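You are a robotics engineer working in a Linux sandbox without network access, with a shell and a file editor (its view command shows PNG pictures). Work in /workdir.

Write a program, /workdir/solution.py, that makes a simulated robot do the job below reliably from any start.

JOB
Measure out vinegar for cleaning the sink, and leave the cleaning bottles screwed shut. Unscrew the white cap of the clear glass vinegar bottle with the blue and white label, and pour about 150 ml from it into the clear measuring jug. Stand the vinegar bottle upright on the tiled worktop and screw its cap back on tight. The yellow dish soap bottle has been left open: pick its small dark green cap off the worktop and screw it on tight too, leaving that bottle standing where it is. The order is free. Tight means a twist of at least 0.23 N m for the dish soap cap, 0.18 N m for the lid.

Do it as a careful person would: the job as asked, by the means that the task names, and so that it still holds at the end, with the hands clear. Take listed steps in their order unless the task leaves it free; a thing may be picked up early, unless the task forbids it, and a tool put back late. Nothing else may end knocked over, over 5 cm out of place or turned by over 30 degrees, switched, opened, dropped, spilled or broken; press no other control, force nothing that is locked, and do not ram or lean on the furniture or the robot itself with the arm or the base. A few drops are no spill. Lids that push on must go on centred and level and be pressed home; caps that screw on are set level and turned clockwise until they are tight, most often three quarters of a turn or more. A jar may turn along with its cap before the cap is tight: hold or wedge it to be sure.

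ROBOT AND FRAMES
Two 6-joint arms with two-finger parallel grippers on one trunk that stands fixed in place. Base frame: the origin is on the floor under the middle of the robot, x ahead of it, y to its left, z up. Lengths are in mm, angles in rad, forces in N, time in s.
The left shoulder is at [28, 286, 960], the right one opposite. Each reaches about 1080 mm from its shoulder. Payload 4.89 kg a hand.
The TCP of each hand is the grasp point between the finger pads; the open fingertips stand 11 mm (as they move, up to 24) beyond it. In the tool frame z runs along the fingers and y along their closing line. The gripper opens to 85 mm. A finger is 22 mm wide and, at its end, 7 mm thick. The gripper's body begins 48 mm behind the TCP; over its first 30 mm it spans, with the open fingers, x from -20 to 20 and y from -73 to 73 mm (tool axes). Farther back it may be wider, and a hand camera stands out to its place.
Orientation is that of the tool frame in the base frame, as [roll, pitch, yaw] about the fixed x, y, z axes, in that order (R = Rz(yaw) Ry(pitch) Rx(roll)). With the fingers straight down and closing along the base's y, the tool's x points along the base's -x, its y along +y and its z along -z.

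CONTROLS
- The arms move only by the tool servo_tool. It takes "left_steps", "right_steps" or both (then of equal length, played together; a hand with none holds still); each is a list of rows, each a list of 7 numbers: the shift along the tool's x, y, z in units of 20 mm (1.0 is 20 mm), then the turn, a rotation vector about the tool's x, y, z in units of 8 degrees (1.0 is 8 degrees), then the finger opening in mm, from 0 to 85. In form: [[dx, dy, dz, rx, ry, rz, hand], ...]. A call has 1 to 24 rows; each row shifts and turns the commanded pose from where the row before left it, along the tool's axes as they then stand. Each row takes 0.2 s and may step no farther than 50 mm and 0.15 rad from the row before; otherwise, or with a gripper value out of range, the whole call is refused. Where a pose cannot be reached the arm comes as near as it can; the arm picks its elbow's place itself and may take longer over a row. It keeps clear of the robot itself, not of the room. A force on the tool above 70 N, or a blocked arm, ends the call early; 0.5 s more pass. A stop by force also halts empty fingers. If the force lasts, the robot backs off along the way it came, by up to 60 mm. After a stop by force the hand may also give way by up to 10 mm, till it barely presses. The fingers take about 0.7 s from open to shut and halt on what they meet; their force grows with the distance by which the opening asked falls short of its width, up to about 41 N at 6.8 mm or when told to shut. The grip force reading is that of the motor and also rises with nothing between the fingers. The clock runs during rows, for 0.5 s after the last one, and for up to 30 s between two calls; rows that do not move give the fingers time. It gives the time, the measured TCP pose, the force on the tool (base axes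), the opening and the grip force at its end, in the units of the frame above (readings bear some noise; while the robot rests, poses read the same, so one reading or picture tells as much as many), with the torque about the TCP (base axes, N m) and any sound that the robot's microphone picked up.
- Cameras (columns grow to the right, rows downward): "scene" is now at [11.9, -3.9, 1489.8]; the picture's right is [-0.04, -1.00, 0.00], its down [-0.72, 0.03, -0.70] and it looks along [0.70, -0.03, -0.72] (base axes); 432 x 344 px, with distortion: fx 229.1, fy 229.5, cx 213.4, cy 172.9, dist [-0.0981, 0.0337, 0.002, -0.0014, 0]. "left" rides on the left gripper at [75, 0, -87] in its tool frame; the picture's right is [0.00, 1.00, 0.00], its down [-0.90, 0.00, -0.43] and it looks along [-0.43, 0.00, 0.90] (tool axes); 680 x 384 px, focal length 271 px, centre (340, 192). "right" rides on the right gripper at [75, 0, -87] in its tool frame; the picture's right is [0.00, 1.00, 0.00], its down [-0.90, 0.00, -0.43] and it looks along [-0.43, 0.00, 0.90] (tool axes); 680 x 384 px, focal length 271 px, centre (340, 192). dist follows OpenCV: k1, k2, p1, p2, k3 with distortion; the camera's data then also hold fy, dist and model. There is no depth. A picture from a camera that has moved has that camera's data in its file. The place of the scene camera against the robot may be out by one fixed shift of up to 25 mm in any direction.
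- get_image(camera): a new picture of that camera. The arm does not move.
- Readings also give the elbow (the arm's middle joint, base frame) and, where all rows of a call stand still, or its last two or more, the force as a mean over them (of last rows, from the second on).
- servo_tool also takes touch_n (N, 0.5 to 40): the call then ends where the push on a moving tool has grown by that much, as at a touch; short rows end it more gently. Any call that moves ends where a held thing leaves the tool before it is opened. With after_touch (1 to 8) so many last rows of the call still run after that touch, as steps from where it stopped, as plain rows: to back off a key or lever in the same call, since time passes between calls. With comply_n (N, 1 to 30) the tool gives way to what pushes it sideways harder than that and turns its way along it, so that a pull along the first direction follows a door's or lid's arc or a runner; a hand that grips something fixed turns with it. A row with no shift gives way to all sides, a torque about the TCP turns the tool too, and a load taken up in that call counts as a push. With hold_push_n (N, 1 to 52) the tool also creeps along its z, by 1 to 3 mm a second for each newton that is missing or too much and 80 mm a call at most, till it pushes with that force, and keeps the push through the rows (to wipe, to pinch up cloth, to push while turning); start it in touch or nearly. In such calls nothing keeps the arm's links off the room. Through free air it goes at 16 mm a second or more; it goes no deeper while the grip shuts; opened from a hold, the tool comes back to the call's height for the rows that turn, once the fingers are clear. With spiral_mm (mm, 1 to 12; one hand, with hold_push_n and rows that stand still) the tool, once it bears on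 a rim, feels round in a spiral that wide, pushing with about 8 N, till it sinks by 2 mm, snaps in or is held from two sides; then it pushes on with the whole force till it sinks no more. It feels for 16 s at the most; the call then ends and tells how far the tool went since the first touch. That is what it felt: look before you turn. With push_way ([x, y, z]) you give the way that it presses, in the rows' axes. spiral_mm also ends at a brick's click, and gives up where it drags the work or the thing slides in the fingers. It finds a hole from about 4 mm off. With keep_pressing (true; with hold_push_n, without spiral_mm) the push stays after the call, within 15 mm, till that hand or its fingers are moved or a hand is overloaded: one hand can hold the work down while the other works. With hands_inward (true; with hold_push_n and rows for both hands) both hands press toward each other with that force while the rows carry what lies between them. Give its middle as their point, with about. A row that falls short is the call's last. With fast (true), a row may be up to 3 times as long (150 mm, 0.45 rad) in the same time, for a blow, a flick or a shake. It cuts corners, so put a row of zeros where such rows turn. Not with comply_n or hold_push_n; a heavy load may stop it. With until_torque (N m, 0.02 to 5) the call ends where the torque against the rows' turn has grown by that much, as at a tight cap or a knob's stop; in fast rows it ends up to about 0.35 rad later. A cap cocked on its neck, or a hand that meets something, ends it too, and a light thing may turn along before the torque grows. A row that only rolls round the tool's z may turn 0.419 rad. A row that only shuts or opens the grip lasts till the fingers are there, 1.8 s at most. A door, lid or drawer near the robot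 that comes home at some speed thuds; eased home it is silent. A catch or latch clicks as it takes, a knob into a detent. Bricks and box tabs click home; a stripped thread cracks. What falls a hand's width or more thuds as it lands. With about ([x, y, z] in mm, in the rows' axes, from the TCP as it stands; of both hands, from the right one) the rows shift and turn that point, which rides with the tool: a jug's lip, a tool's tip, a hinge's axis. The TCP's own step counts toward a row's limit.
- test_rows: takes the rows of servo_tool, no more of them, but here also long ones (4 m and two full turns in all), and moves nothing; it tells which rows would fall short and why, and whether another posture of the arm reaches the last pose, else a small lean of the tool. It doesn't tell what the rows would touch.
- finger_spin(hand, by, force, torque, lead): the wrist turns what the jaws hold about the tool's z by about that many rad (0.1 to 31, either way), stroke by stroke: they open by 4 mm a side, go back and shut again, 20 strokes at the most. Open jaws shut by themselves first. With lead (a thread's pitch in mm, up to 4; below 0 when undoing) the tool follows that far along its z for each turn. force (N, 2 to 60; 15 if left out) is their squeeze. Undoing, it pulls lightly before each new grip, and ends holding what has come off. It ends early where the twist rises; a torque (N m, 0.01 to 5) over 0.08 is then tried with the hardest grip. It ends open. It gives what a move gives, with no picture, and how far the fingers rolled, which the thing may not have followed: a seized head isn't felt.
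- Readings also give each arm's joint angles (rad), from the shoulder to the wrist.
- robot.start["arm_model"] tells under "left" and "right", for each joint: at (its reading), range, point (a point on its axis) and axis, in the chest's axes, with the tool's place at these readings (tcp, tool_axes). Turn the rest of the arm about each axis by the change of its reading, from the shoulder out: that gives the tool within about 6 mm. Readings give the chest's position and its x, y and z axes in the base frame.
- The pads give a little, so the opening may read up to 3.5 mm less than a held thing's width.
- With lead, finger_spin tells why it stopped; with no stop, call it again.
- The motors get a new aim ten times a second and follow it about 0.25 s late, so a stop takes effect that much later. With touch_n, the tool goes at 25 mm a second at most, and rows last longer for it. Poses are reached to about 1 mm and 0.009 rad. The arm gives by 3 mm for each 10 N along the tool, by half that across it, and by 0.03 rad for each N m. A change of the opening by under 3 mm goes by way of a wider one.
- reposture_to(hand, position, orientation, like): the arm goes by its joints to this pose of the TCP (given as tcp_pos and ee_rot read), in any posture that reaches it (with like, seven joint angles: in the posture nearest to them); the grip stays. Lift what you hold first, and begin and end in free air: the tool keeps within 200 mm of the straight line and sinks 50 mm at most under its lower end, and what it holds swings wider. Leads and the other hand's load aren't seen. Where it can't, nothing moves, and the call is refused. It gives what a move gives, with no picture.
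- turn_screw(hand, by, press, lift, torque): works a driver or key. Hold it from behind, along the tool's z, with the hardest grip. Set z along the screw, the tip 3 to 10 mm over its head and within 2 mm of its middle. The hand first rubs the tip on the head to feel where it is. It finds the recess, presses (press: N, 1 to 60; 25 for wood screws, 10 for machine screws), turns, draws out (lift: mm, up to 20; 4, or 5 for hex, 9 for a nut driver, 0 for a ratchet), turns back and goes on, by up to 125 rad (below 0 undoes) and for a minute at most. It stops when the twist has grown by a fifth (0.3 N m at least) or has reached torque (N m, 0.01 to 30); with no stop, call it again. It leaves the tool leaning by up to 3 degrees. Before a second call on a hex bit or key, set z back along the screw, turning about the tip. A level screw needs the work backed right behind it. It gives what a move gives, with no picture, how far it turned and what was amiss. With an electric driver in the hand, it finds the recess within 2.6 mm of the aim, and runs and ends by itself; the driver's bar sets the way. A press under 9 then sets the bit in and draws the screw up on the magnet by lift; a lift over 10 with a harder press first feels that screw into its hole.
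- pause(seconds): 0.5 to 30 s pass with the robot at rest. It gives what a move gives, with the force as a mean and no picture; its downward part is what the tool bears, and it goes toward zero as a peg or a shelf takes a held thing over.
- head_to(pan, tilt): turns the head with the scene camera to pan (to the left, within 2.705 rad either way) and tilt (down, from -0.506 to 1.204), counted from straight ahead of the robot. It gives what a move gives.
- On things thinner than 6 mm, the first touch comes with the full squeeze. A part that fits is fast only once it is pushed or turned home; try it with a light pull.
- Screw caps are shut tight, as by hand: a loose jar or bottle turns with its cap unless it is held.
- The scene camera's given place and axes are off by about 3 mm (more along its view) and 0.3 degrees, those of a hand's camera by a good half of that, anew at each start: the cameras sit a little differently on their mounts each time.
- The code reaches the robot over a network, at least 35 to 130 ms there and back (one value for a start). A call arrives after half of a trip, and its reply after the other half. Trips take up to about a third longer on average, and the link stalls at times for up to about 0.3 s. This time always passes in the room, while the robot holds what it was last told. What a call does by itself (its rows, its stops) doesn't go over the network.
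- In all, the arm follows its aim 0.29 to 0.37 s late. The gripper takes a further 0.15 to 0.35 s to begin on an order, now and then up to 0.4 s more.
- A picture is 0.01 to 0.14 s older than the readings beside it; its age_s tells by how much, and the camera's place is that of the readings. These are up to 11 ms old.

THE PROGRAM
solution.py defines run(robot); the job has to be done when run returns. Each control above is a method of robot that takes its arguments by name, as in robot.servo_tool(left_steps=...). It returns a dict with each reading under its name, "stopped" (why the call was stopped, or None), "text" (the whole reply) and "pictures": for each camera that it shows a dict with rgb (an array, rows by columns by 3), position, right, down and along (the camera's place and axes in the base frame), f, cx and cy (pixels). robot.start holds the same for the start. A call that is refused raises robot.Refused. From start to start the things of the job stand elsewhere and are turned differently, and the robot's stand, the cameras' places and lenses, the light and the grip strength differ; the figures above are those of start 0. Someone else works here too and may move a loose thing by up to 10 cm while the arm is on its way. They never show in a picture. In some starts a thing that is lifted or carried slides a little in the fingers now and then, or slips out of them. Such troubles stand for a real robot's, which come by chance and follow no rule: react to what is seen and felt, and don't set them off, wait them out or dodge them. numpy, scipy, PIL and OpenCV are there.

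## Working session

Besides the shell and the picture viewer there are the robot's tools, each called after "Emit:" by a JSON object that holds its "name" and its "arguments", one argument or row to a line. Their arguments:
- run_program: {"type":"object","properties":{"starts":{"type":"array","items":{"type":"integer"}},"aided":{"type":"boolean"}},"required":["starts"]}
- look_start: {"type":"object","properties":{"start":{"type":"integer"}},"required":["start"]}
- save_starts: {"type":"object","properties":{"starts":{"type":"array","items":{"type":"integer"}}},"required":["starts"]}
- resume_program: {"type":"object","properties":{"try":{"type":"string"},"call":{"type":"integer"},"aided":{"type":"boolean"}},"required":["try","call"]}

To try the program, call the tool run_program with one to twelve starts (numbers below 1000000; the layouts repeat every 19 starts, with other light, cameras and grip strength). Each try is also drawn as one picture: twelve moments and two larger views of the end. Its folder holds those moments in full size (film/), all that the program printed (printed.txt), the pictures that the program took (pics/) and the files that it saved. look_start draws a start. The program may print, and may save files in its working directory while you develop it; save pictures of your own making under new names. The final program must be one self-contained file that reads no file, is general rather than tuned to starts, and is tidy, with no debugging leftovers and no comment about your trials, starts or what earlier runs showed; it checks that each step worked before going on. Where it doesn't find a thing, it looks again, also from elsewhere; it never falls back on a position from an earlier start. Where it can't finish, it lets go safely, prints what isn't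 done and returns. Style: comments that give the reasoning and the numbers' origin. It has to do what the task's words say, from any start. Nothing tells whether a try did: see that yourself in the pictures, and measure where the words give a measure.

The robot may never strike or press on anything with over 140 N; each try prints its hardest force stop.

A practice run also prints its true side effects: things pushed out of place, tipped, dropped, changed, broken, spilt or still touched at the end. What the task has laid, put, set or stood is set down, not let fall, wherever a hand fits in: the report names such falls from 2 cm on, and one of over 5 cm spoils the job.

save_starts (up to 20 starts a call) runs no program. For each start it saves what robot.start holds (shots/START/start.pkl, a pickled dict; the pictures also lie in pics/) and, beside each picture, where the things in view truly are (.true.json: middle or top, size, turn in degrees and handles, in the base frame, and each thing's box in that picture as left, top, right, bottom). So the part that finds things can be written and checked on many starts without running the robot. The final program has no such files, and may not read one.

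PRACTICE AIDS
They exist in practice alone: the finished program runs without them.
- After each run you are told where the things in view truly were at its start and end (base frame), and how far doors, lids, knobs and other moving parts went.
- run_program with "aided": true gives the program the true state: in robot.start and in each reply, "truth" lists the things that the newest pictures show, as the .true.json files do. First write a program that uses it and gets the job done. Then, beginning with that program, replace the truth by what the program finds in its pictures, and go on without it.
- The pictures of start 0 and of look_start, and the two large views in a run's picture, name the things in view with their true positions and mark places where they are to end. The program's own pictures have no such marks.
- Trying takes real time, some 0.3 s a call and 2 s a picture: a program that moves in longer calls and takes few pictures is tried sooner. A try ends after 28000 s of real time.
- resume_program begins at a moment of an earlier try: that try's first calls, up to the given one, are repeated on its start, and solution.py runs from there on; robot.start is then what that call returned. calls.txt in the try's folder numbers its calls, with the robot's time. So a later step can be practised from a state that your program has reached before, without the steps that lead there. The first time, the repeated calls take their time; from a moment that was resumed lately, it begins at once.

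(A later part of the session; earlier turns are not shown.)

```bash
cd /workdir && cat dev/p4.py
```

```text
# ---------------------------------------------------------------------------- keeping track

MOVED = 15.0            # sightings of a thing that stands still differ by up to 10 mm


class Eyes:
    """Takes pictures and keeps the room's places up to date."""

    def __init__(self, hands, room):
        self.hands, self.room = hands, room
        self.mount_error = {"left": np.zeros(3), "right": np.zeros(3)}    # in the tool's frame

    def view(self, hand, masked=True, picture=None):
        picture = picture or self.hands.call("get_image", camera=hand)["pictures"][hand]
        pose, balls = self.hands.pose(hand), [np.zeros((0, 4))]
        if masked:
            fingers = gripper_balls(self.hands.width(hand))
            balls += [placed(b, pose) for b in (fingers[fingers[:, 2] > -70], self.room.load[hand]) if b is not None]
            balls += [b for b in [self.room.balls(OTHER[hand])] if b is not None]
        return View(picture, np.vstack(balls), pose[1] @ self.mount_error[hand])

    def locate(self, thing, views, anywhere=False, refine=True):
        """Seek a thing, near its last place if it has one, and note where it is. Tells if it was seen."""
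        room = self.room
        last = room.places.get(thing)
        low, high = np.array([room.front, -650.0]), np.array([room.front + 450, room.left_end])
        if last is not None and not anywhere:      # someone may have moved it by 100 mm
            low, high = np.maximum(low, last - 125), np.minimum(high, last + 125)
        feet = lattice(low, high, 4.0)
        for other, place in room.places.items():
            if other is not thing:
                feet = feet[np.linalg.norm(feet[:, :2] - place, axis=1) > (thing.width + other.width) / 2 - 10]
        best, place = best_among(views, thing.outline, feet)
        stayed = last is not None and apart(place, last) < MOVED
        # That the best match lies where the thing last stood is evidence too.
        if best < thing.sure * (0.6 if stayed else 1.0):
            return False
        if refine or not stayed:
            room.places[thing] = place
        if thing is JUG and (room.handle is None or not stayed):
            room.handle = find_handle(views, place)
        return True

    def nothing_moved(self, views, without=()):
        """Update the places of whatever the views show elsewhere; tells if there was no such thing."""
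        before = dict(self.room.places)
        for thing in before:
            if thing not in without:
                self.locate(thing, views, refine=False)
        return all(self.room.places[thing] is place for thing, place in before.items())

    def fit_top(self, bottle, views):
        """(whether it is open, its axis as each view has it) from close views of a bottle's top."""
        for is_open, outline, least in ((True, bottle.open_top, 0.32), (False, bottle.shut_top, 0.25)):
            fits = [best_near([view], outline, self.room.places[bottle], 15.0, 1.0) for view in views]
            fits = [best_near([view], outline, place, 1.5, 0.25) for view, (_, place) in zip(views, fits)]
            if np.mean([best for best, _ in fits]) > least and apart(fits[0][1], fits[-1][1]) < 12:
                return is_open, [place for _, place in fits]
        raise Trouble(f"the top of the {bottle.name} is not to be seen")

    def cap_reach(self, cap, view):
        """How far the held cap's lower edge lies beyond the TCP; it may have slid along the fingers."""
        point, axes = self.hands.pose(CAP_HAND)
        reaches = np.arange(-2.0, 38.0, 0.5)
        merits = match([view], cap.gripped, point + np.outer(reaches, axes[:, 2]))
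        if merits.max() < 0.2:
            raise Trouble(f"the {cap.name} does not sit straight in the fingers")
        return reaches[merits.argmax()]


# ---------------------------------------------------------------------------- the job

NEWTONS_PER_ML = 0.00987          # vinegar weighs 1.006 g a ml
WANTED_ML, TOLERANCE_ML = 150.0, 12.0
CAP_OPENING = 55.0
LOOK_RISE = 75.0                  # from this high over a mouth, a held cap does not hide it
WOUND_UP = 2.7                    # a roll near the joint's end, which leaves most of a turn


class Job:
    """The bottle hand holds a bottle from the side while the cap hand works on it from above.

    Each task starts from what is known to be done, so it can be taken up again after trouble.
    """

    def __init__(self, robot):
        self.robot = robot
        self.hands = Hands(robot)
        self.room = Room(self.hands)
        self.eyes = Eyes(self.hands, self.room)
        self.cap = self.bottle = None     # what the hands hold
        self.dip = 0.0                    # of the grasp on the bottle
        self.taken_from = None            # where the vinegar bottle stood, while it is in the air
        self.not_tight = {SOAP}
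        self.full_weight = None           # of the open vinegar bottle before pouring, N
        self.poured, self.tilt = 0.0, 0.0     # ml so far, and the steepest tilt so far in degrees

    # ------------------------------------------------------------------------ moving about

    def move(self, hand, pose, **options):
        """A straight move that must not meet anything."""
        stopped = self.hands.line(hand, pose, **options)
        if stopped:
            raise Trouble(f"the {hand} arm was stopped: {stopped}")

    def go(self, hand, goal, without=(), then=()):
        """Go round things to a goal. The bottle hand has right of way, also for the poses in then."""
        poses = self.room.route(hand, goal, without, alone=hand == BOTTLE_HAND)
        if hand == BOTTLE_HAND:
            self.make_room([*poses, *then])
        stopped = self.hands.follow(hand, poses + [goal])
        if stopped:
            raise Trouble(f"the {hand} arm was stopped: {stopped}")

    def go_to_first(self, poses):
        """Send the cap hand to the first of the poses that it can get to; tells if there was one."""
        for pose in poses[:25]:
            try:
                self.go(CAP_HAND, pose)
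                return True
            except NoWay:
                pass
        return False

    def make_room(self, poses, always=False):
        """Have the cap hand step aside from these poses of the bottle hand."""
        balls = [self.room.balls(BOTTLE_HAND, pose) for pose in poses]
        if any(b is None for b in balls):
            raise NoWay(f"the {BOTTLE_HAND} arm cannot reach there")
        balls = np.vstack(balls)
        if always or gap_between(balls, self.room.balls(CAP_HAND)) < AMPLE_GAP:
            if not self.go_to_first(self.room.waiting_poses(balls)):
                raise NoWay(f"the {CAP_HAND} arm cannot step aside")

    def step_aside(self):
        self.make_room([self.hands.aim[BOTTLE_HAND]], always=True)

    def rise(self, height):
        """Take the cap hand straight up to a height over the worktop."""
        roll = min(WOUND_UP, max(-WOUND_UP, self.hands.roll(CAP_HAND)))
        self.move(CAP_HAND, rolled_down(above(self.hands.aim[CAP_HAND][0], height), roll), step=10)

    def resting_pose(self):
        """The bottle hand's pose high over the front edge, whence it sees most of the worktop."""
        return np.array([self.room.front - 50, -230.0, 1270.0]), side_axes(-0.1, 0.5)

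    # ------------------------------------------------------------------------ looking

    def survey(self):
        """Find the worktop and, in three views together, the things on it."""
        hands, room, eyes = self.hands, self.room, self.eyes
        at_start = [eyes.view(hand, picture=self.robot.start["pictures"][hand]) for hand in OTHER]
        # Both poses are near those of the start, and 180 mm higher than the tallest bottle.
        self.move(CAP_HAND, (np.array([420.0, 300.0, 1320.0]), down_axes(0.0, 0.3)))
        views = [eyes.view(CAP_HAND)]
        self.move(BOTTLE_HAND, (np.array([340.0, -250.0, 1320.0]), down_axes(0.0)))
        worktop = find_worktop(at_start + views) or find_worktop(views + [eyes.view(BOTTLE_HAND)])
        if worktop is None:
            raise Trouble("the worktop's edges are not to be seen")
        room.front, room.left_end = worktop
        hands.reposture(BOTTLE_HAND, self.resting_pose())
        self.move(BOTTLE_HAND, self.resting_pose())
        self.move(CAP_HAND, (np.array([room.front - 30, 60.0, 1300.0]), down_axes(0.0, 0.3)))
        views += [eyes.view(BOTTLE_HAND), eyes.view(CAP_HAND)]
        things = SOAP, VINEGAR, JUG, GREEN_CAP        # the plainest first: a place found is taken
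        for thing in things:
            eyes.locate(thing, views)
        for thing in things:
            if thing not in room.places or (thing is JUG and room.handle is None):
                self.search(thing, views)

    def search(self, thing, earlier_views=()):
        """Look for a thing with the cap hand: from two sides at its last place, then all along
        the worktop. Tells if it was found."""
        room = self.room
        spots = [room.places[thing]] * 2 if thing in room.places else []
        spots += [(room.front + 150, y) for y in np.arange(room.left_end - 280, -500, -280)]
        views, stood = list(earlier_views), []
        for spot in spots:
            if self.go_to_first([pose for pose in room.lookouts(spot, thing.width / 2, thing.height)
                                 if all(apart(pose[0], point) > 120 for point in stood)]):
                stood.append(self.hands.aim[CAP_HAND][0])
                views.append(self.eyes.view(CAP_HAND))
                self.eyes.nothing_moved(views[-1:], (thing, self.bottle))
                if any(self.eyes.locate(thing, views[-n:], anywhere=len(stood) > 1) for n in (3, 1)):
                    return True
        return False

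    def find(self, thing):
        if not self.search(thing):
            raise Trouble(f"the {thing.name} is not to be found standing on the worktop")

    def confirm(self, thing, hand):
        """(whether the hand's camera sees the thing, whether all is still as the plan had it)."""
        view, planned = self.eyes.view(hand), self.room.places[thing]
        seen = self.eyes.locate(thing, [view])
        calm = self.eyes.nothing_moved([view], (thing,))
        return seen, seen and calm and apart(planned, self.room.places[thing]) < MOVED

    def look_at_top(self, last_roll):
        """Find the held bottle's top exactly. Gives (whether it is open, the last view).

        The two views are half a turn apart: their mean is free of the error of the camera's
        mount, and their difference measures that error for later.
        """
        views = []
        for roll in (last_roll - math.copysign(math.pi, last_roll), last_roll):
            point = above(self.room.places[self.bottle], self.bottle.height + LOOK_RISE)
            self.go(CAP_HAND, rolled_down(point, roll))
            views.append(self.eyes.view(CAP_HAND, masked=False))
        is_open, (first, second) = self.eyes.fit_top(self.bottle, views)
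        self.room.places[self.bottle] = (first + second) / 2
        error = np.array([*(first - second) / 2, 0.0])
        views[-1].eye += error
        self.eyes.mount_error[CAP_HAND] += self.hands.pose(CAP_HAND)[1].T @ error
        return is_open, views[-1]

    # ------------------------------------------------------------------------ the bottle hand

    def grips(self, hand, thing):
        """The pads give by up to 3.5 mm."""
        return -4.5 < self.hands.width(hand) - thing.width < 2.5

    def hold(self, bottle):
        """Grasp a standing bottle from the side, looking twice more on the way."""
        if self.bottle is bottle:
            return
        self.release()
        room = self.room
        seen = bottle in room.places
        for _ in range(5):
            if not seen:
                self.find(bottle)
            ways = room.side_grasps(bottle)
            if not ways:
                raise NoWay(f"there is no room to grasp the {bottle.name}")
            azimuth, self.dip = ways[0][2:]
            over, *lower = room.way_in(room.places[bottle], azimuth, self.dip)
            self.go(BOTTLE_HAND, over, then=lower)
            seen, as_planned = self.confirm(bottle, BOTTLE_HAND)
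            if not as_planned or not self.eyes.nothing_moved([self.eyes.view(CAP_HAND)], (bottle,)):
                continue
            self.move(BOTTLE_HAND, room.way_in(room.places[bottle], azimuth, self.dip)[1], step=25)
            seen, as_planned = self.confirm(bottle, BOTTLE_HAND)
            if as_planned:
                _, stand_off, grasp = room.way_in(room.places[bottle], azimuth, self.dip)
                poses = [stand_off] + between(stand_off, grasp, 10, 1) + [grasp] * 2
                self.bottle = bottle
                if self.hands.follow(BOTTLE_HAND, poses, touch_n=4):
                    raise Trouble(f"the hand met something on its way round the {bottle.name}")
                self.hands.grip(BOTTLE_HAND, 0)
                self.regrip()
                return
            self.move(BOTTLE_HAND, over)
        raise Trouble(f"the {bottle.name} is not where it was seen")

    def regrip(self):
        """Let the bottle settle flat on its foot between the fingers, and grip it again."""
        self.hands.grip(BOTTLE_HAND, self.bottle.width + 10)
        self.hands.grip(BOTTLE_HAND, 0)
        if not self.grips(BOTTLE_HAND, self.bottle):
            raise Trouble(f"the {self.bottle.name} is not in the hand")
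        self.room.places[self.bottle] = self.hands.pose(BOTTLE_HAND)[0][:2]

    def release(self):
        """Let go of the bottle, back off the way the hand came in, and rest."""
        if self.bottle is None:
            return
        self.set_down()
        self.hands.grip(BOTTLE_HAND, 85)
        point, axes = self.hands.pose(BOTTLE_HAND)
        over, stand_off, _ = self.room.way_in(point, math.atan2(axes[1, 2], axes[0, 2]), self.dip)
        self.make_room([stand_off, over])
        self.move(BOTTLE_HAND, stand_off, step=15)
        self.bottle = None
        self.move(BOTTLE_HAND, over)
        self.go(BOTTLE_HAND, self.resting_pose())
        self.eyes.nothing_moved([self.eyes.view(BOTTLE_HAND)])

    def set_down(self):
        """Stand the vinegar bottle on the worktop, if it is in the air, and keep hold of it."""
        if self.taken_from is None:
            return
        place, azimuth = self.room.vinegar_place(self.taken_from, self.dip)
        standing = self.room.way_in(place, azimuth, self.dip)[2]
        self.go(BOTTLE_HAND, shifted(standing, 30 * UP))
        # 8 N are the bottle's weight and a little more.
        if not self.hands.line(BOTTLE_HAND, shifted(standing, -15 * UP), step=2, touch_n=8):
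            raise Trouble("the vinegar bottle did not meet the worktop")
        self.taken_from = self.room.load[BOTTLE_HAND] = None
        self.room.places[VINEGAR] = place
        self.regrip()

    # ------------------------------------------------------------------------ pouring

    def measure_vinegar(self):
        if self.poured > WANTED_ML - TOLERANCE_ML:
            return
        hands, room = self.hands, self.room
        if JUG not in room.places:
            self.find(JUG)
        self.hold(VINEGAR)
        if self.cap is not WHITE_CAP:
            self.unscrew()
        self.find(JUG)
        upright = side_axes(0.0, self.dip).T
        point, axes = hands.pose(BOTTLE_HAND)
        mouth = axes.T @ (above(room.places[VINEGAR], VINEGAR.height) - point)
        self.taken_from = room.places.pop(VINEGAR)
        room.load[BOTTLE_HAND] = np.vstack([
            chain(*(upright[:, 2] * (z - GRIP_HEIGHT) for z in ends), radius, n)
            for ends, radius, n in (((25, 135), 35, 4), ((170, 220), 21, 3))])
        self.move(BOTTLE_HAND, shifted(hands.aim[BOTTLE_HAND], 20 * UP), step=5)
        self.weigh(30)
        for _ in range(5):
            if self.poured > WANTED_ML - TOLERANCE_ML:
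                self.set_down()
                return
            self.pour(mouth, upright)
        raise Trouble("the vinegar does not run")

    def weigh(self, seconds):
        """Update the amount poured from the weight that the bottle has lost."""
        weight = self.hands.weigh(BOTTLE_HAND, seconds)
        if weight < 1.5 or not self.grips(BOTTLE_HAND, VINEGAR):
            raise Trouble("the vinegar bottle has slipped from the hand")
        self.full_weight = self.full_weight or weight
        self.poured = (self.full_weight - weight) / NEWTONS_PER_ML

    def pour(self, mouth, upright):
        """Go over the jug and, if it is still there, tilt the bottle step by step, weighing it."""
        hands, room = self.hands, self.room
        jug = room.places[JUG]
        azimuth, side = room.pouring_way(mouth, upright)

        def tilting(start, end, step):
            tilts = np.linspace(start, end, 2 + int(abs(end - start) / step))
            return [room.pouring_pose(jug, azimuth, side, math.radians(t), mouth, upright) for t in tilts]

        sweep = tilting(0, STEEPEST, 10)
        self.go(BOTTLE_HAND, sweep[0])
        self.find(JUG)
        if apart(jug, room.places[JUG]) > MOVED:
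            return
        self.make_room(sweep)
        # At 6.5 N the vinegar stands at the label's top and reaches the lip at 85 degrees.
        tilt = max(self.tilt - 0.5, 80.0 - 20 * max(0.0, self.full_weight - 6.5))
        try:
            stopped = hands.follow(BOTTLE_HAND, tilting(0, tilt, 4) + tilting(tilt, tilt, 1))
            self.eyes.nothing_moved([self.eyes.view(CAP_HAND)])
            while (not stopped and apart(jug, room.places[JUG]) <= MOVED
                   and self.poured < WANTED_ML - 6 and tilt < STEEPEST):
                # Once it runs, a degree more pours 25 ml within 10 s; asking for a degree for
                # each 40 ml that lack comes up to the amount from below.
                running = self.poured > 30
                step = max(0.25, (WANTED_ML - self.poured) / 40) if running else 2.0
                stopped = hands.follow(BOTTLE_HAND, tilting(tilt, tilt + step, 1))
                tilt += step
                self.tilt = max(self.tilt, tilt)
                if running:
                    hands.call("pause", seconds=8)
                self.weigh(15 if running else 3)
        finally:
            lean = math.degrees(math.acos(min(1.0, hands.aim[BOTTLE_HAND][1][2] @ upright[:, 2])))
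            hands.follow(BOTTLE_HAND, tilting(lean, 0, 4.5))
        if stopped:
            raise Trouble(f"the {BOTTLE_HAND} arm was stopped: {stopped}")
        self.weigh(30)

    # ------------------------------------------------------------------------ the cap hand

    def grip_cap(self, cap, pose):
        if self.hands.line(CAP_HAND, pose, step=5, touch_n=5):
            raise Trouble(f"the fingers met something on their way round the {cap.name}")
        self.hands.centre(CAP_HAND, pose)
        self.hands.grip(CAP_HAND, 0)
        self.cap, self.room.load[CAP_HAND] = cap, np.array([[0.0, 0.0, 14.0, 20.0]])
        self.check_cap()
        self.room.places.pop(cap, None)

    def check_cap(self):
        if not self.grips(CAP_HAND, self.cap):
            raise Trouble(f"the {self.cap.name} is not in the fingers")

    def open_cap_hand(self):
        self.hands.grip(CAP_HAND, CAP_OPENING)
        self.cap = self.room.load[CAP_HAND] = None

    def unscrew(self):
        """Take the cap off the held bottle, if it has it on, and keep it in the hand."""
        bottle = self.bottle
        self.hands.opening[CAP_HAND] = CAP_OPENING
        if self.look_at_top(-WOUND_UP)[0]:
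            return
        # The pads then cover the cap but not the collar under it.
        self.grip_cap(bottle.cap, rolled_down(above(self.room.places[bottle], bottle.height + 6), -WOUND_UP))
        self.not_tight.add(bottle)
        for force in (40, 60, 60):
            if "come off" in self.hands.spin(CAP_HAND, by=-15, force=force, lead=-THREAD_PITCH):
                self.rise(bottle.height + LOOK_RISE)
                self.check_cap()
                return
        raise Trouble(f"the {bottle.cap.name} does not come off")

    def pick_up(self, cap):
        """Pick a cap off the worktop, looking twice more on the way."""
        room = self.room
        self.release()
        self.open_cap_hand()
        seen = cap in room.places
        for _ in range(5):
            if not seen:
                self.find(cap)
            gap, roll = room.way_down(room.places[cap], cap)
            if gap < SAFE_GAP:
                raise NoWay(f"there is no room to pick up the {cap.name}")
            self.go(CAP_HAND, rolled_down(above(room.places[cap], OVER_ALL), roll))
            seen, as_planned = self.confirm(cap, CAP_HAND)
            if not as_planned:
                continue
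            self.move(CAP_HAND, rolled_down(above(room.places[cap], 65), roll))
            seen, as_planned = self.confirm(cap, CAP_HAND)
            if as_planned:
                self.grip_cap(cap, rolled_down(above(room.places[cap], PICK_HEIGHT), roll))
            self.rise(OVER_ALL)
            if as_planned:
                self.check_cap()
                return
        raise Trouble(f"the {cap.name} is not where it was seen")

    def lay_down(self):
        """Set the held cap, if there is one, on a free spot of the worktop."""
        if self.cap is None:
            return
        room, cap = self.room, self.cap
        spots = [np.array([room.front + 80, y]) for y in np.arange(room.left_end - 200, 0, -50)]
        (gap, roll), spot = max(((room.way_down(spot, cap), spot) for spot in spots), key=lambda way: way[0][0])
        if gap < SAFE_GAP:
            raise NoWay(f"there is no room to lay the {cap.name} down")
        self.go(CAP_HAND, rolled_down(above(spot, OVER_ALL), roll))
        self.move(CAP_HAND, rolled_down(above(spot, 45), roll))
        self.hands.line(CAP_HAND, rolled_down(above(spot, 15), roll), step=2, touch_n=4)
        self.open_cap_hand()
        room.places[cap] = spot
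        self.rise(OVER_ALL)

    def seat_cap(self):
        """Set the held cap over the held bottle's neck, down to the thread."""
        hands, bottle, cap = self.hands, self.bottle, self.cap
        is_open, view = self.look_at_top(WOUND_UP)
        self.check_cap()
        if not is_open:
            raise Trouble(f"the mouth of the {bottle.name} is not to be seen")
        on_rim = rolled_down(above(self.room.places[bottle], bottle.height + self.eyes.cap_reach(cap, view)), WOUND_UP)
        self.move(CAP_HAND, shifted(on_rim, 7 * UP), step=15)
        hands.centre(CAP_HAND, shifted(on_rim, 7 * UP))
        if not hands.line(CAP_HAND, shifted(on_rim, -(cap.depth + 8) * UP), step=2, touch_n=4):
            raise Trouble(f"the {cap.name} did not meet the neck")
        # A cap that has caught on the rim is pressed; if that won't do, it feels round for the neck.
        for feeling in ({}, {"spiral_mm": 6}, None):
            if on_rim[0][2] - hands.pose(CAP_HAND)[0][2] > cap.depth / 2:
                return
            if feeling is not None:
                hands.follow(CAP_HAND, [hands.aim[CAP_HAND]] * 8, hold_push_n=8, **feeling)
        raise Trouble(f"the {cap.name} does not go over the neck")

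    def tighten_cap(self):
        """Turn the seated cap clockwise till it is tight, let go and see that it is on."""
        hands, bottle, cap = self.hands, self.bottle, self.cap
        # The first 5.3 rad go in one grip, so that the fingers never open on a loose cap.
        for _ in range(2):
            point, axes = hands.aim[CAP_HAND]
            snug = hands.follow(CAP_HAND, [(point, rot(-UP * 0.14 * i) @ axes) for i in range(1, 20)],
                                hold_push_n=4, until_torque=0.15)
            if snug:
                break
        self.check_cap()
        if snug and WOUND_UP - hands.roll(CAP_HAND) < 2.0:
            raise Trouble(f"the {cap.name} jams after less than a third of a turn")
        if not snug and not self.cap_is_fast():
            raise Trouble(f"the thread of the {cap.name} has not taken")
        for _ in range(3):
            if "torque asked" in hands.spin(CAP_HAND, by=12, force=30, lead=THREAD_PITCH, torque=cap.torque):
                break
        else:
            raise Trouble(f"the {cap.name} does not come tight")
        self.open_cap_hand()
        self.rise(bottle.height + LOOK_RISE)
        if self.eyes.fit_top(bottle, [self.eyes.view(CAP_HAND, masked=False)])[0]:
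            raise Trouble(f"the {bottle.name} is still open")
        self.not_tight.discard(bottle)

    def cap_is_fast(self):
        """Try the held cap with a light pull; one that is not fast ends lifted clear of the neck."""
        pose = self.hands.aim[CAP_HAND]
        fast = self.hands.line(CAP_HAND, shifted(pose, 20 * UP), step=2, touch_n=10)
        if fast:
            self.hands.line(CAP_HAND, pose)
        return bool(fast)

    def shut(self, bottle):
        if bottle not in self.not_tight:
            return
        if self.cap is not bottle.cap:
            self.lay_down()
            if bottle.cap not in self.room.places:      # it may be sitting on the neck
                self.hold(bottle)
                self.unscrew()
        if self.cap is not bottle.cap:
            self.pick_up(bottle.cap)
            self.step_aside()
        self.hold(bottle)
        self.seat_cap()
        self.tighten_cap()
        self.step_aside()
        self.release()

    # ------------------------------------------------------------------------ the whole

    def recover(self):
        """After trouble: the bottle stands, both hands are up, and a cap is held only if it is free."""
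        if self.hands.aim[CAP_HAND][0][2] < TOP + OVER_ALL and self.hands.aim[CAP_HAND][1][2, 2] < -0.99:
            if self.cap is None or not self.grips(CAP_HAND, self.cap) or self.cap_is_fast():
                self.open_cap_hand()
            self.rise(OVER_ALL)
        if self.cap is not None and not self.grips(CAP_HAND, self.cap):
            self.open_cap_hand()
        if self.taken_from is not None and not self.grips(BOTTLE_HAND, VINEGAR):
            self.taken_from = self.room.load[BOTTLE_HAND] = None
            self.room.places[VINEGAR] = self.hands.pose(BOTTLE_HAND)[0][:2]
        self.release()

    def let_go(self):
        self.recover()
        self.lay_down()
        self.step_aside()

    def attempt(self, task, tries):
        """Run a task, recovering before each further try. Tells if it came to its end."""
        for again in range(tries):
            try:
                if again:
                    self.recover()
                task()
                return True
            except (Trouble, self.robot.Refused) as trouble:
                print(f"Trouble: {trouble}")
        return False

    def run(self):
        if self.attempt(self.survey, 1):
            # The vinegar comes first, as it can then be stood out of the way to the soap bottle.
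            for task in (self.measure_vinegar, lambda: self.shut(VINEGAR), lambda: self.shut(SOAP)):
                if not self.attempt(task, 3):
                    self.attempt(self.recover, 2)
            self.attempt(self.let_go, 2)
        undone = [f"the {bottle.name} is not screwed shut" for bottle in self.not_tight]
        if abs(self.poured - WANTED_ML) > 2 * TOLERANCE_ML:
            undone.append(f"the jug has not got {WANTED_ML:.0f} ml of vinegar")
        undone += [f"the {thing.name} is still in the hand" for thing in (self.bottle, self.cap) if thing]
        print(f"Poured {self.poured:.0f} ml by weight.", "Not done: " + "; ".join(undone) if undone else "All done.")


def run(robot):
    Job(robot).run()
```

```bash
cd /workdir && cat dev/log.py; ls runs | tail -20
```

```text
# ======== development logging (not part of the final program)
import json, time, traceback
TN = {VINEGAR: 'vinegar bottle', SOAP: 'dish soap bottle', JUG: 'measuring jug', GREEN_CAP: 'dish soap cap', WHITE_CAP: 'lid'}
HOOKS = []
def run(robot):
    job = Job(robot); h = job.hands; truth = {}; S = dict(n=0, tag='start'); log = open('looks.jsonl', 'w')
    def tp(th):
        t = truth.get(TN[th])
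        if not t: return None
        p = np.array(t['centre'][:2], float)
        return p - 15 * heading(math.radians(t['yaw']))[:2] if th is JUG else p
    def note(rep):
        for t in rep.get('truth') or []:
            old = truth.get(t['name'])
            if old and 'foot_top_z' in t and old['foot_top_z'][0] < 908 and t['foot_top_z'][0] < 908 and apart(old['centre'], t['centre']) > 8:
                print('MOVED', S['n'], t['name'], old['centre'], t['centre'])
            truth[t['name']] = t
    note(robot.start); call = h.call
    def logged(control, **kw):
        rep = call(control, **kw); S['n'] += 1; note(rep)
        extra = [l for l in rep['text'].split('\n') if not l.startswith(('left_', 'right_', 'left joints', 'right joints', 'chest', 'head', 'time_s', 'taken'))]
        if extra: print('   >>', S['n'], h.reading['time_s'], control, [e[:100] for e in extra])
        if control == 'get_image':
            log.write(json.dumps(dict(tag=S['tag'], cam=kw['camera'], n=S['n'], truth=truth, pose={k: [x.tolist() for x in h.pose(k)] for k in OTHER}, width={k: h.width(k) for k in OTHER},
                places={t.name: list(map(float, p)) for t, p in job.room.places.items()})) + '\n'); log.flush()
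        return rep
    h.call = logged
    def wrap(obj, name, after=None, tag=False):
        f = getattr(obj, name)
        def g(*a, **k):
            old = S['tag']
            if tag:
                S['tag'] = name + ''.join('_' + TN[x] for x in a if isinstance(x, Thing)); print('==', S['n'], h.reading['time_s'], S['tag'])
            try: r = f(*a, **k)
            finally: S['tag'] = old
            if after: after(r, *a, **k)
            return r
        setattr(obj, name, g)
    for name in 'survey search hold unscrew pour pick_up lay_down seat_cap tighten_cap recover'.split(): wrap(job, name, tag=True)
    G = globals(); ba = G['best_among']
    def best(*a):
        S['best'] = ba(*a); return S['best']
    G['best_among'] = best
    def loc(r, th, views, anywhere=False, refine=True):
        m, p = S['best']; t = tp(th); k = job.room.places.get(th)
        if refine or k is p: print('  ', 'loc' if refine else 'SHIFTED', S['n'], th.name, len(views), r, round(m, 2), p.round(1), '' if t is None else f'err {(p - t).round(1)}', (job.room.handle and round(math.degrees(job.room.handle)), truth.get(TN[JUG], {}).get('yaw')) if th is JUG else '')
    wrap(job.eyes, 'locate', loc)
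    def fit(r, b, views):
        t = tp(b); print('   top', b.name, r[0], np.round(r[1], 1).tolist(), '' if t is None else f'err {(np.mean(r[1], 0) - t).round(1)}', [[round(best_near([v], o, r[1][i], 6, 1)[0], 2) for i, v in enumerate(views)] for o in (b.open_top, b.shut_top)])
    wrap(job.eyes, 'fit_top', fit)
    def reach(r, cap, view):
        t = truth.get(TN[cap]); S['reach'] = r; p, R = h.pose('left')
        print('   reach', r, round(match([view], cap.gripped, (p + r * R[:, 2])[None])[0], 2), t and (R.T @ (np.array(t['centre']) - p) + [0, 0, cap.height / 2]).round(1))
    wrap(job.eyes, 'cap_reach', reach)
    wrap(job, 'seat_cap', lambda r: print('   sunk', round(TOP + job.bottle.height + S['reach'] - h.pose('left')[0][2], 1), (h.pose('left')[0][:2] - job.room.places[job.bottle]).round(1)))
    wrap(job, 'weigh', lambda r, s: print('   weigh', s, round(job.tilt, 1), round(job.poured), job.full_weight))
    wrap(job, 'survey', lambda r: print('   worktop', job.room.front, job.room.left_end, truth.get('tiled worktop', {}).get('top')))
    wrap(h, 'spin', lambda r, *a, **k: print('   roll', h.roll('left'), h.width('left')))
    wrap(job.room, 'side_grasps', lambda r, b, without=(): without or print('   grasp', b.name, np.round(r[:1], 2)))
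    wrap(job.room, 'vinegar_place', lambda r, *a: print('   place', r))
    wrap(job.room, 'pouring_way', lambda r, *a: print('   way', r))
    for hook in HOOKS: hook(job, S, truth)
    t0 = time.process_time()
    try: job.run()
    except Exception: print('CRASH', traceback.format_exc()[-900:])
    print('cpu', round(time.process_time() - t0), 'calls', S['n'], 'time', h.reading['time_s'])
    print(' ' * 2500)
004_start0
005_start0
006_start0
007_start1
007_start16
007_start3
008_start21
008_start26
009_start21
009_start26
010_start42
010_start43
010_start44
010_start46
010_start47
010_start48
010_start49
010_start51
010_start52
010_start56
```

Emit:
{"name": "run_program", "arguments": {
  "starts": [57,69],
  "aided": true
}}

```text
start 57: the program ran to its end; ended at 433 s after 138 calls; force stops 0; side effects: none; picture: runs/011_start57/film.png
truly, at the start (base frame, mm): vinegar bottle middle [594.0, -32.0, 1019.0], turned -110.0 degrees; measuring jug middle [591.0, -341.0, 975.0], turned -105.0 degrees; tiled worktop top [820.0, -30.0, 903.0], turned -90.0 degrees; dish soap bottle middle [751.0, 108.0, 996.0], turned 129.0 degrees; lid middle [594.0, -32.0, 1130.0], turned -110.0 degrees; dish soap cap middle [530.0, 200.0, 911.0], turned -90.0 degrees
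truly, at the end (base frame, mm): vinegar bottle middle [605.0, 357.0, 1019.0], turned -96.0 degrees; measuring jug middle [591.0, -341.0, 975.0], turned -105.0 degrees; tiled worktop top [820.0, -30.0, 903.0], turned -90.0 degrees; dish soap bottle middle [750.0, 108.0, 996.0], turned 130.0 degrees; lid middle [605.0, 357.0, 1131.0], turned -30.0 degrees; kettle lid middle [846.0, 544.0, 1118.0], turned to -0.0 degrees (shut 0.0, open 82.0); kettle middle [855.0, 517.0, 1017.0], turned -70.0 degrees; dish soap cap middle [750.0, 108.0, 1084.0], turned 154.0 degrees; kettle base middle [844.0, 547.0, 914.0], turned -70.0 degrees
truly, parts that move: kettle lid turns from 0 (shut) to 82 (open) degrees: -0 at the start, -0 to -0 on the way, -0 at the end; kettle switch turns from 0 (shut) to 14 (open) degrees: 0 at the start, 0 to 0 on the way, 0 at the end; food waste caddy lid turns from 0 (shut) to 108 (open) degrees: -0 at the start, -0 to -0 on the way, -0 at the end; food waste caddy handle turns from -94 (shut) to 94 (open) degrees: -94 at the start, -94 to -94 on the way, -94 at the end

start 69: the program ran to its end; ended at 495 s after 165 calls; force stops 0; side effects: none; picture: runs/011_start69/film.png
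truly, at the start (base frame, mm): vinegar bottle middle [623.0, -3.0, 1019.0], turned 164.0 degrees; measuring jug middle [591.0, -424.0, 975.0], turned -168.0 degrees; tiled worktop top [870.0, -80.0, 903.0], turned -90.0 degrees; dish soap bottle middle [765.0, 270.0, 996.0], turned -93.0 degrees; lid middle [623.0, -3.0, 1130.0], turned 164.0 degrees; dish soap cap middle [580.0, 150.0, 911.0], turned -90.0 degrees
truly, at the end (base frame, mm): vinegar bottle middle [591.0, 13.0, 1019.0], turned 164.0 degrees; measuring jug middle [591.0, -424.0, 975.0], turned -168.0 degrees; tiled worktop top [870.0, -80.0, 903.0], turned -90.0 degrees; dish soap bottle middle [765.0, 270.0, 996.0], turned -93.0 degrees; kettle lid middle [896.0, 494.0, 1118.0], turned to -0.0 degrees (shut 0.0, open 82.0); lid middle [591.0, 13.0, 1131.0], turned -155.0 degrees; kettle switch middle [822.0, 412.0, 941.0], turned to 0.0 degrees (shut 0.0, open 14.0); kettle middle [905.0, 467.0, 1017.0], turned -70.0 degrees; dish soap cap middle [580.0, 150.0, 911.0], turned -90.0 degrees; kettle base middle [894.0, 497.0, 914.0], turned -70.0 degrees
truly, parts that move: kettle switch turns from 0 (shut) to 14 (open) degrees: 0 at the start, 0 to 0 on the way, 0 at the end; kettle lid turns from 0 (shut) to 82 (open) degrees: -0 at the start, -0 to -0 on the way, -0 at the end
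```

```bash
cd /workdir && for r in 011_start57 011_start69; do echo "#### $r"; grep -v '^\s*$' runs/$r/printed.txt | cut -c1-220; done
```

```text
#### 011_start57
== 0 0.0 survey
   loc 8 dish soap bottle 3 True 0.61 [750.5 106. ] err [-0.5 -2. ] 
   loc 8 vinegar bottle 3 True 0.31 [593.5 -33. ] err [-0.5 -1. ] 
   loc 8 measuring jug 3 True 0.27 [ 594.5 -326. ] err [-0.4  0.5] (255, -105.0)
   loc 8 green cap 3 True 0.65 [530.5 198.5] err [ 0.5 -1.5] 
   worktop 448.0 670.0 [820.0, -30.0, 903.0]
== 8 12.9 hold_vinegar bottle
   grasp vinegar bottle [[56.   73.96  0.5   0.2 ]]
   loc 10 vinegar bottle 1 True 0.46 [596.5 -29. ] err [2.5 3. ] 
   SHIFTED 10 measuring jug 1 True 0.21 [ 708.5 -256.5] err [113.6  70. ] (None, -105.0)
   grasp vinegar bottle [[56.   81.74  0.5   0.2 ]]
   loc 12 vinegar bottle 1 True 0.5 [596. -30.] err [2. 2.] 
   loc 15 vinegar bottle 1 True 0.5 [597.  -28.5] err [3.  3.5] 
== 22 44.3 unscrew
   top vinegar bottle False [[593.2, -32.4], [594.5, -31.4]] err [-0.1 -0.9] [[np.float64(0.06), np.float64(0.13)], [np.float64(0.35), np.float64(0.67)]]
   >> 32 84.5 finger_spin ['fingers rolled: -5.428', 'strokes: 3', 'stopped: it has come off its thread and is still held']
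   roll 2.724 30.9
== 33 87.0 search_measuring jug
   loc 36 measuring jug 1 True 0.38 [ 595. -327.] err [ 0.1 -0.5] (None, -105.0)
   weigh 30 0.0 0 6.46
== 38 127.4 pour
   way (np.float64(0.15000000000000013), 1)
== 40 136.6 search_measuring jug
   loc 43 measuring jug 1 True 0.37 [ 595. -328.] err [ 0.1 -1.5] (None, -105.0)
   weigh 3 82.0 1 6.46
   weigh 3 84.0 -11 6.46
   weigh 3 86.0 12 6.46
   weigh 3 88.0 57 6.46
   weigh 15 90.3 145 6.46
   weigh 30 90.3 142 6.46
   place (array([608., 360.]), 0.7)
   >> 62 248.0 servo_tool ['stopped in row 19 (right hand): the force on the tool changed by as much as was asked; the commanded']
== 66 254.5 hold_vinegar bottle
== 66 254.5 seat_cap
   top vinegar bottle True [[605.6, 356.0], [605.1, 356.2]] err [ 0.4 -0.9] [[np.float64(0.51), np.float64(0.52)], [np.float64(0.35), np.float64(0.26)]]
   reach 21.5 0.56 [ 0.   0.5 20.6]
   >> 75 273.6 servo_tool ['stopped in row 13 (left hand): the force on the tool changed by as much as was asked; the commanded ']
   sunk 12.4 [-0.4  1. ]
== 75 273.6 tighten_cap
   >> 77 281.6 servo_tool ['stopped in row 15 (left hand): the torque grew by the amount asked; the commanded pose is now the me']
   >> 78 295.0 finger_spin ['fingers rolled: 0.122', 'strokes: 2', 'stopped: the twist at the wrist rose to the torque asked for']
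   roll -1.957 46.9
   top vinegar bottle False [[605.1, 356.4]] err [ 0.1 -0.6] [[np.float64(0.1)], [np.float64(0.6)]]
== 89 318.1 lay_down
== 89 318.1 pick_up_dish soap cap
   loc 93 green cap 1 True 0.54 [530.  199.5] err [ 0.  -0.5] 
   loc 95 green cap 1 True 0.62 [529.  199.5] err [-1.  -0.5] 
== 102 344.8 hold_dish soap bottle
   grasp dish soap bottle [[56.   95.18  0.5   0.2 ]]
   loc 104 dish soap bottle 1 True 0.69 [752.5 110.5] err [1.5 2.5] 
   loc 107 dish soap bottle 1 True 0.69 [752.5 110. ] err [1.5 2. ] 
== 114 367.3 seat_cap
   top dish soap bottle True [[749.9, 108.4], [751.2, 107.1]] err [-0.5 -1.3] [[np.float64(0.67), np.float64(0.67)], [np.float64(0.02), np.float64(0.01)]]
   reach 25.0 0.59 [-1.2 -0.3 25.9]
   >> 122 385.6 servo_tool ['stopped in row 11 (left hand): the force on the tool changed by as much as was asked; the commanded ']
   sunk 8.5 [0.3 0.1]
== 122 385.6 tighten_cap
   >> 124 393.6 servo_tool ['stopped in row 15 (left hand): the torque grew by the amount asked; the commanded pose is now the me']
   >> 125 406.4 finger_spin ['fingers rolled: 0.122', 'strokes: 2', 'stopped: the twist at the wrist rose to the torque asked for']
   roll -1.899 40.9
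   top dish soap bottle False [[749.5, 106.7]] err [-0.5 -1.3] [[np.float64(0.03)], [np.float64(0.55)]]
== 137 430.0 recover
== 137 430.0 lay_down
Poured 142 ml by weight. All done.
cpu 15 calls 138 time 432.8
#### 011_start69
== 0 0.0 survey
   loc 8 dish soap bottle 3 True 0.74 [762.  268.5] err [-3.  -1.5] 
   loc 8 vinegar bottle 3 True 0.5 [620.5  -3. ] err [-2.5  0. ] 
   loc 8 measuring jug 3 True 0.38 [ 603. -420.] err [-2.7  0.9] (192, -168.0)
   loc 8 green cap 3 True 0.73 [578.  149.5] err [-2.  -0.5] 
   worktop 498.0 620.0 [870.0, -80.0, 903.0]
== 8 12.7 hold_vinegar bottle
   grasp vinegar bottle [[ 56.   105.32   0.5    0.2 ]]
   loc 10 vinegar bottle 1 True 0.55 [619.5  -4. ] err [-3.5 -1. ] 
   loc 13 vinegar bottle 1 True 0.51 [621.   -3.5] err [-2.  -0.5] 
== 20 41.4 unscrew
   top vinegar bottle False [[622.3, -3.9], [621.8, -1.4]] err [-1.  -0.7] [[np.float64(0.08), np.float64(0.09)], [np.float64(0.56), np.float64(0.61)]]
   >> 32 82.6 finger_spin ['fingers rolled: -5.428', 'strokes: 3', 'stopped: it has come off its thread and is still held']
   roll 2.717 31.6
== 33 84.9 search_measuring jug
   loc 36 measuring jug 1 True 0.32 [ 604. -421.] err [-1.7 -0.1] (192, -168.0)
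   weigh 30 0.0 0 6.46
== 38 126.9 pour
   way (np.float64(0.15000000000000013), 1)
== 41 137.6 search_measuring jug
   loc 43 measuring jug 1 True 0.29 [ 604.5 -421.5] err [-1.2 -0.6] (192, -168.0)
   weigh 3 82.0 19 6.46
   weigh 3 84.0 -1 6.46
   weigh 3 86.0 32 6.46
   weigh 15 88.9 110 6.46
   weigh 15 89.9 129 6.46
   weigh 15 90.5 148 6.46
   weigh 30 90.5 154 6.46
   place (array([588.,  10.]), 0.5)
   >> 65 290.1 servo_tool ['stopped in row 19 (right hand): the force on the tool changed by as much as was asked; the commanded']
== 69 295.1 hold_vinegar bottle
== 69 295.1 seat_cap
   top vinegar bottle True [[590.2, 11.6], [590.2, 11.6]] err [-0.8 -1.4] [[np.float64(0.52), np.float64(0.54)], [np.float64(0.32), np.float64(0.28)]]
   reach 23.0 0.51 [ 0.6  0.1 21.1]
   >> 79 315.3 servo_tool ['stopped in row 8 (left hand): the force on the tool changed by as much as was asked; the commanded p']
   >> 81 324.8 servo_tool ['the left tool went since the first touch: [-0.4, 2.7, -11.3]', 'stopped in row 8 (left hand): it sank and bears again, or is held from two sides; the commanded pose']
   sunk 12.8 [0.7 3. ]
== 81 324.8 tighten_cap
   >> 83 332.8 servo_tool ['stopped in row 15 (left hand): the torque grew by the amount asked; the commanded pose is now the me']
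   >> 84 345.5 finger_spin ['fingers rolled: 0.0', 'strokes: 2', 'stopped: the twist at the wrist rose to the torque asked for']
   roll -1.953 47.6
   top vinegar bottle False [[590.4, 12.6]] err [-0.5 -0.4] [[np.float64(0.11)], [np.float64(0.56)]]
== 96 367.4 lay_down
== 96 367.4 pick_up_dish soap cap
   loc 100 green cap 1 True 0.5 [579.  149.5] err [-1.  -0.5] 
   loc 102 green cap 1 True 0.6 [579.  149.5] err [-1.  -0.5] 
   SHIFTED 102 vinegar bottle 1 True 0.35 [594.5  -3.5] err [  3.5 -16.5] 
   loc 106 green cap 1 True 0.56 [578.5 149.5] err [-1.5 -0.5] 
   SHIFTED 106 vinegar bottle 1 True 0.33 [589.   13.6] err [-2.   0.6] 
   loc 108 green cap 1 True 0.51 [579.  149.5] err [-1.  -0.5] 
   loc 110 green cap 1 True 0.6 [579.  149.5] err [-1.  -0.5] 
   SHIFTED 110 vinegar bottle 1 True 0.34 [595.   -3.9] err [  4.  -16.9] 
   loc 114 green cap 1 True 0.56 [579.  149.5] err [-1.  -0.5] 
   SHIFTED 114 vinegar bottle 1 True 0.33 [589.5  13.6] err [-1.5  0.6] 
   loc 116 green cap 1 True 0.5 [579.  149.5] err [-1.  -0.5] 
   loc 118 green cap 1 True 0.59 [579.  149.5] err [-1.  -0.5] 
   SHIFTED 118 vinegar bottle 1 True 0.36 [594.5  -3.9] err [  3.5 -16.9] 
Trouble: the green cap is not where it was seen
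== 120 412.9 recover
== 120 412.9 lay_down
== 120 412.9 pick_up_dish soap cap
   loc 124 green cap 1 True 0.54 [579.  149.5] err [-1.  -0.5] 
   SHIFTED 124 vinegar bottle 1 True 0.3 [589.5  13.6] err [-1.5  0.6] 
   loc 126 green cap 1 True 0.51 [579.  149.5] err [-1.  -0.5] 
   loc 128 green cap 1 True 0.63 [579. 149.] err [-1. -1.] 
   SHIFTED 128 vinegar bottle 1 True 0.35 [594.5  -3.4] err [  3.5 -16.4] 
   loc 132 green cap 1 True 0.56 [579.  149.5] err [-1.  -0.5] 
   SHIFTED 132 vinegar bottle 1 True 0.31 [589.   13.6] err [-2.   0.6] 
   loc 134 green cap 1 True 0.5 [578.5 149.5] err [-1.5 -0.5] 
   loc 136 green cap 1 True 0.59 [579. 149.] err [-1. -1.] 
   SHIFTED 136 vinegar bottle 1 True 0.37 [594.5  -2.9] err [  3.5 -15.9] 
   loc 140 green cap 1 True 0.56 [579.  149.5] err [-1.  -0.5] 
   SHIFTED 140 vinegar bottle 1 True 0.32 [589.5  13.6] err [-1.5  0.6] 
Trouble: the green cap is not where it was seen
== 140 446.9 recover
== 140 446.9 lay_down
== 140 446.9 pick_up_dish soap cap
   loc 144 green cap 1 True 0.51 [578.5 149. ] err [-1.5 -1. ] 
   loc 146 green cap 1 True 0.59 [578.5 149. ] err [-1.5 -1. ] 
   SHIFTED 146 vinegar bottle 1 True 0.36 [594.5  -3.4] err [  3.5 -16.4] 
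   loc 150 green cap 1 True 0.55 [579.  149.5] err [-1.  -0.5] 
   SHIFTED 150 vinegar bottle 1 True 0.34 [589.5  14.1] err [-1.5  1.1] 
   loc 152 green cap 1 True 0.5 [578.5 149. ] err [-1.5 -1. ] 
   loc 154 green cap 1 True 0.62 [579. 149.] err [-1. -1.] 
   SHIFTED 154 vinegar bottle 1 True 0.38 [594.5  -3.4] err [  3.5 -16.4] 
   loc 158 green cap 1 True 0.56 [579.  149.5] err [-1.  -0.5] 
   SHIFTED 158 vinegar bottle 1 True 0.3 [589.5  13.6] err [-1.5  0.6] 
   loc 160 green cap 1 True 0.5 [579.  149.5] err [-1.  -0.5] 
   loc 162 green cap 1 True 0.58 [578.5 149.5] err [-1.5 -0.5] 
   SHIFTED 162 vinegar bottle 1 True 0.37 [594.   -2.4] err [  3.  -15.4] 
Trouble: the green cap is not where it was seen
== 164 491.2 recover
== 164 491.2 recover
== 164 491.2 lay_down
Poured 154 ml by weight. Not done: the dish soap bottle is not screwed shut
cpu 23 calls 165 time 494.7
```

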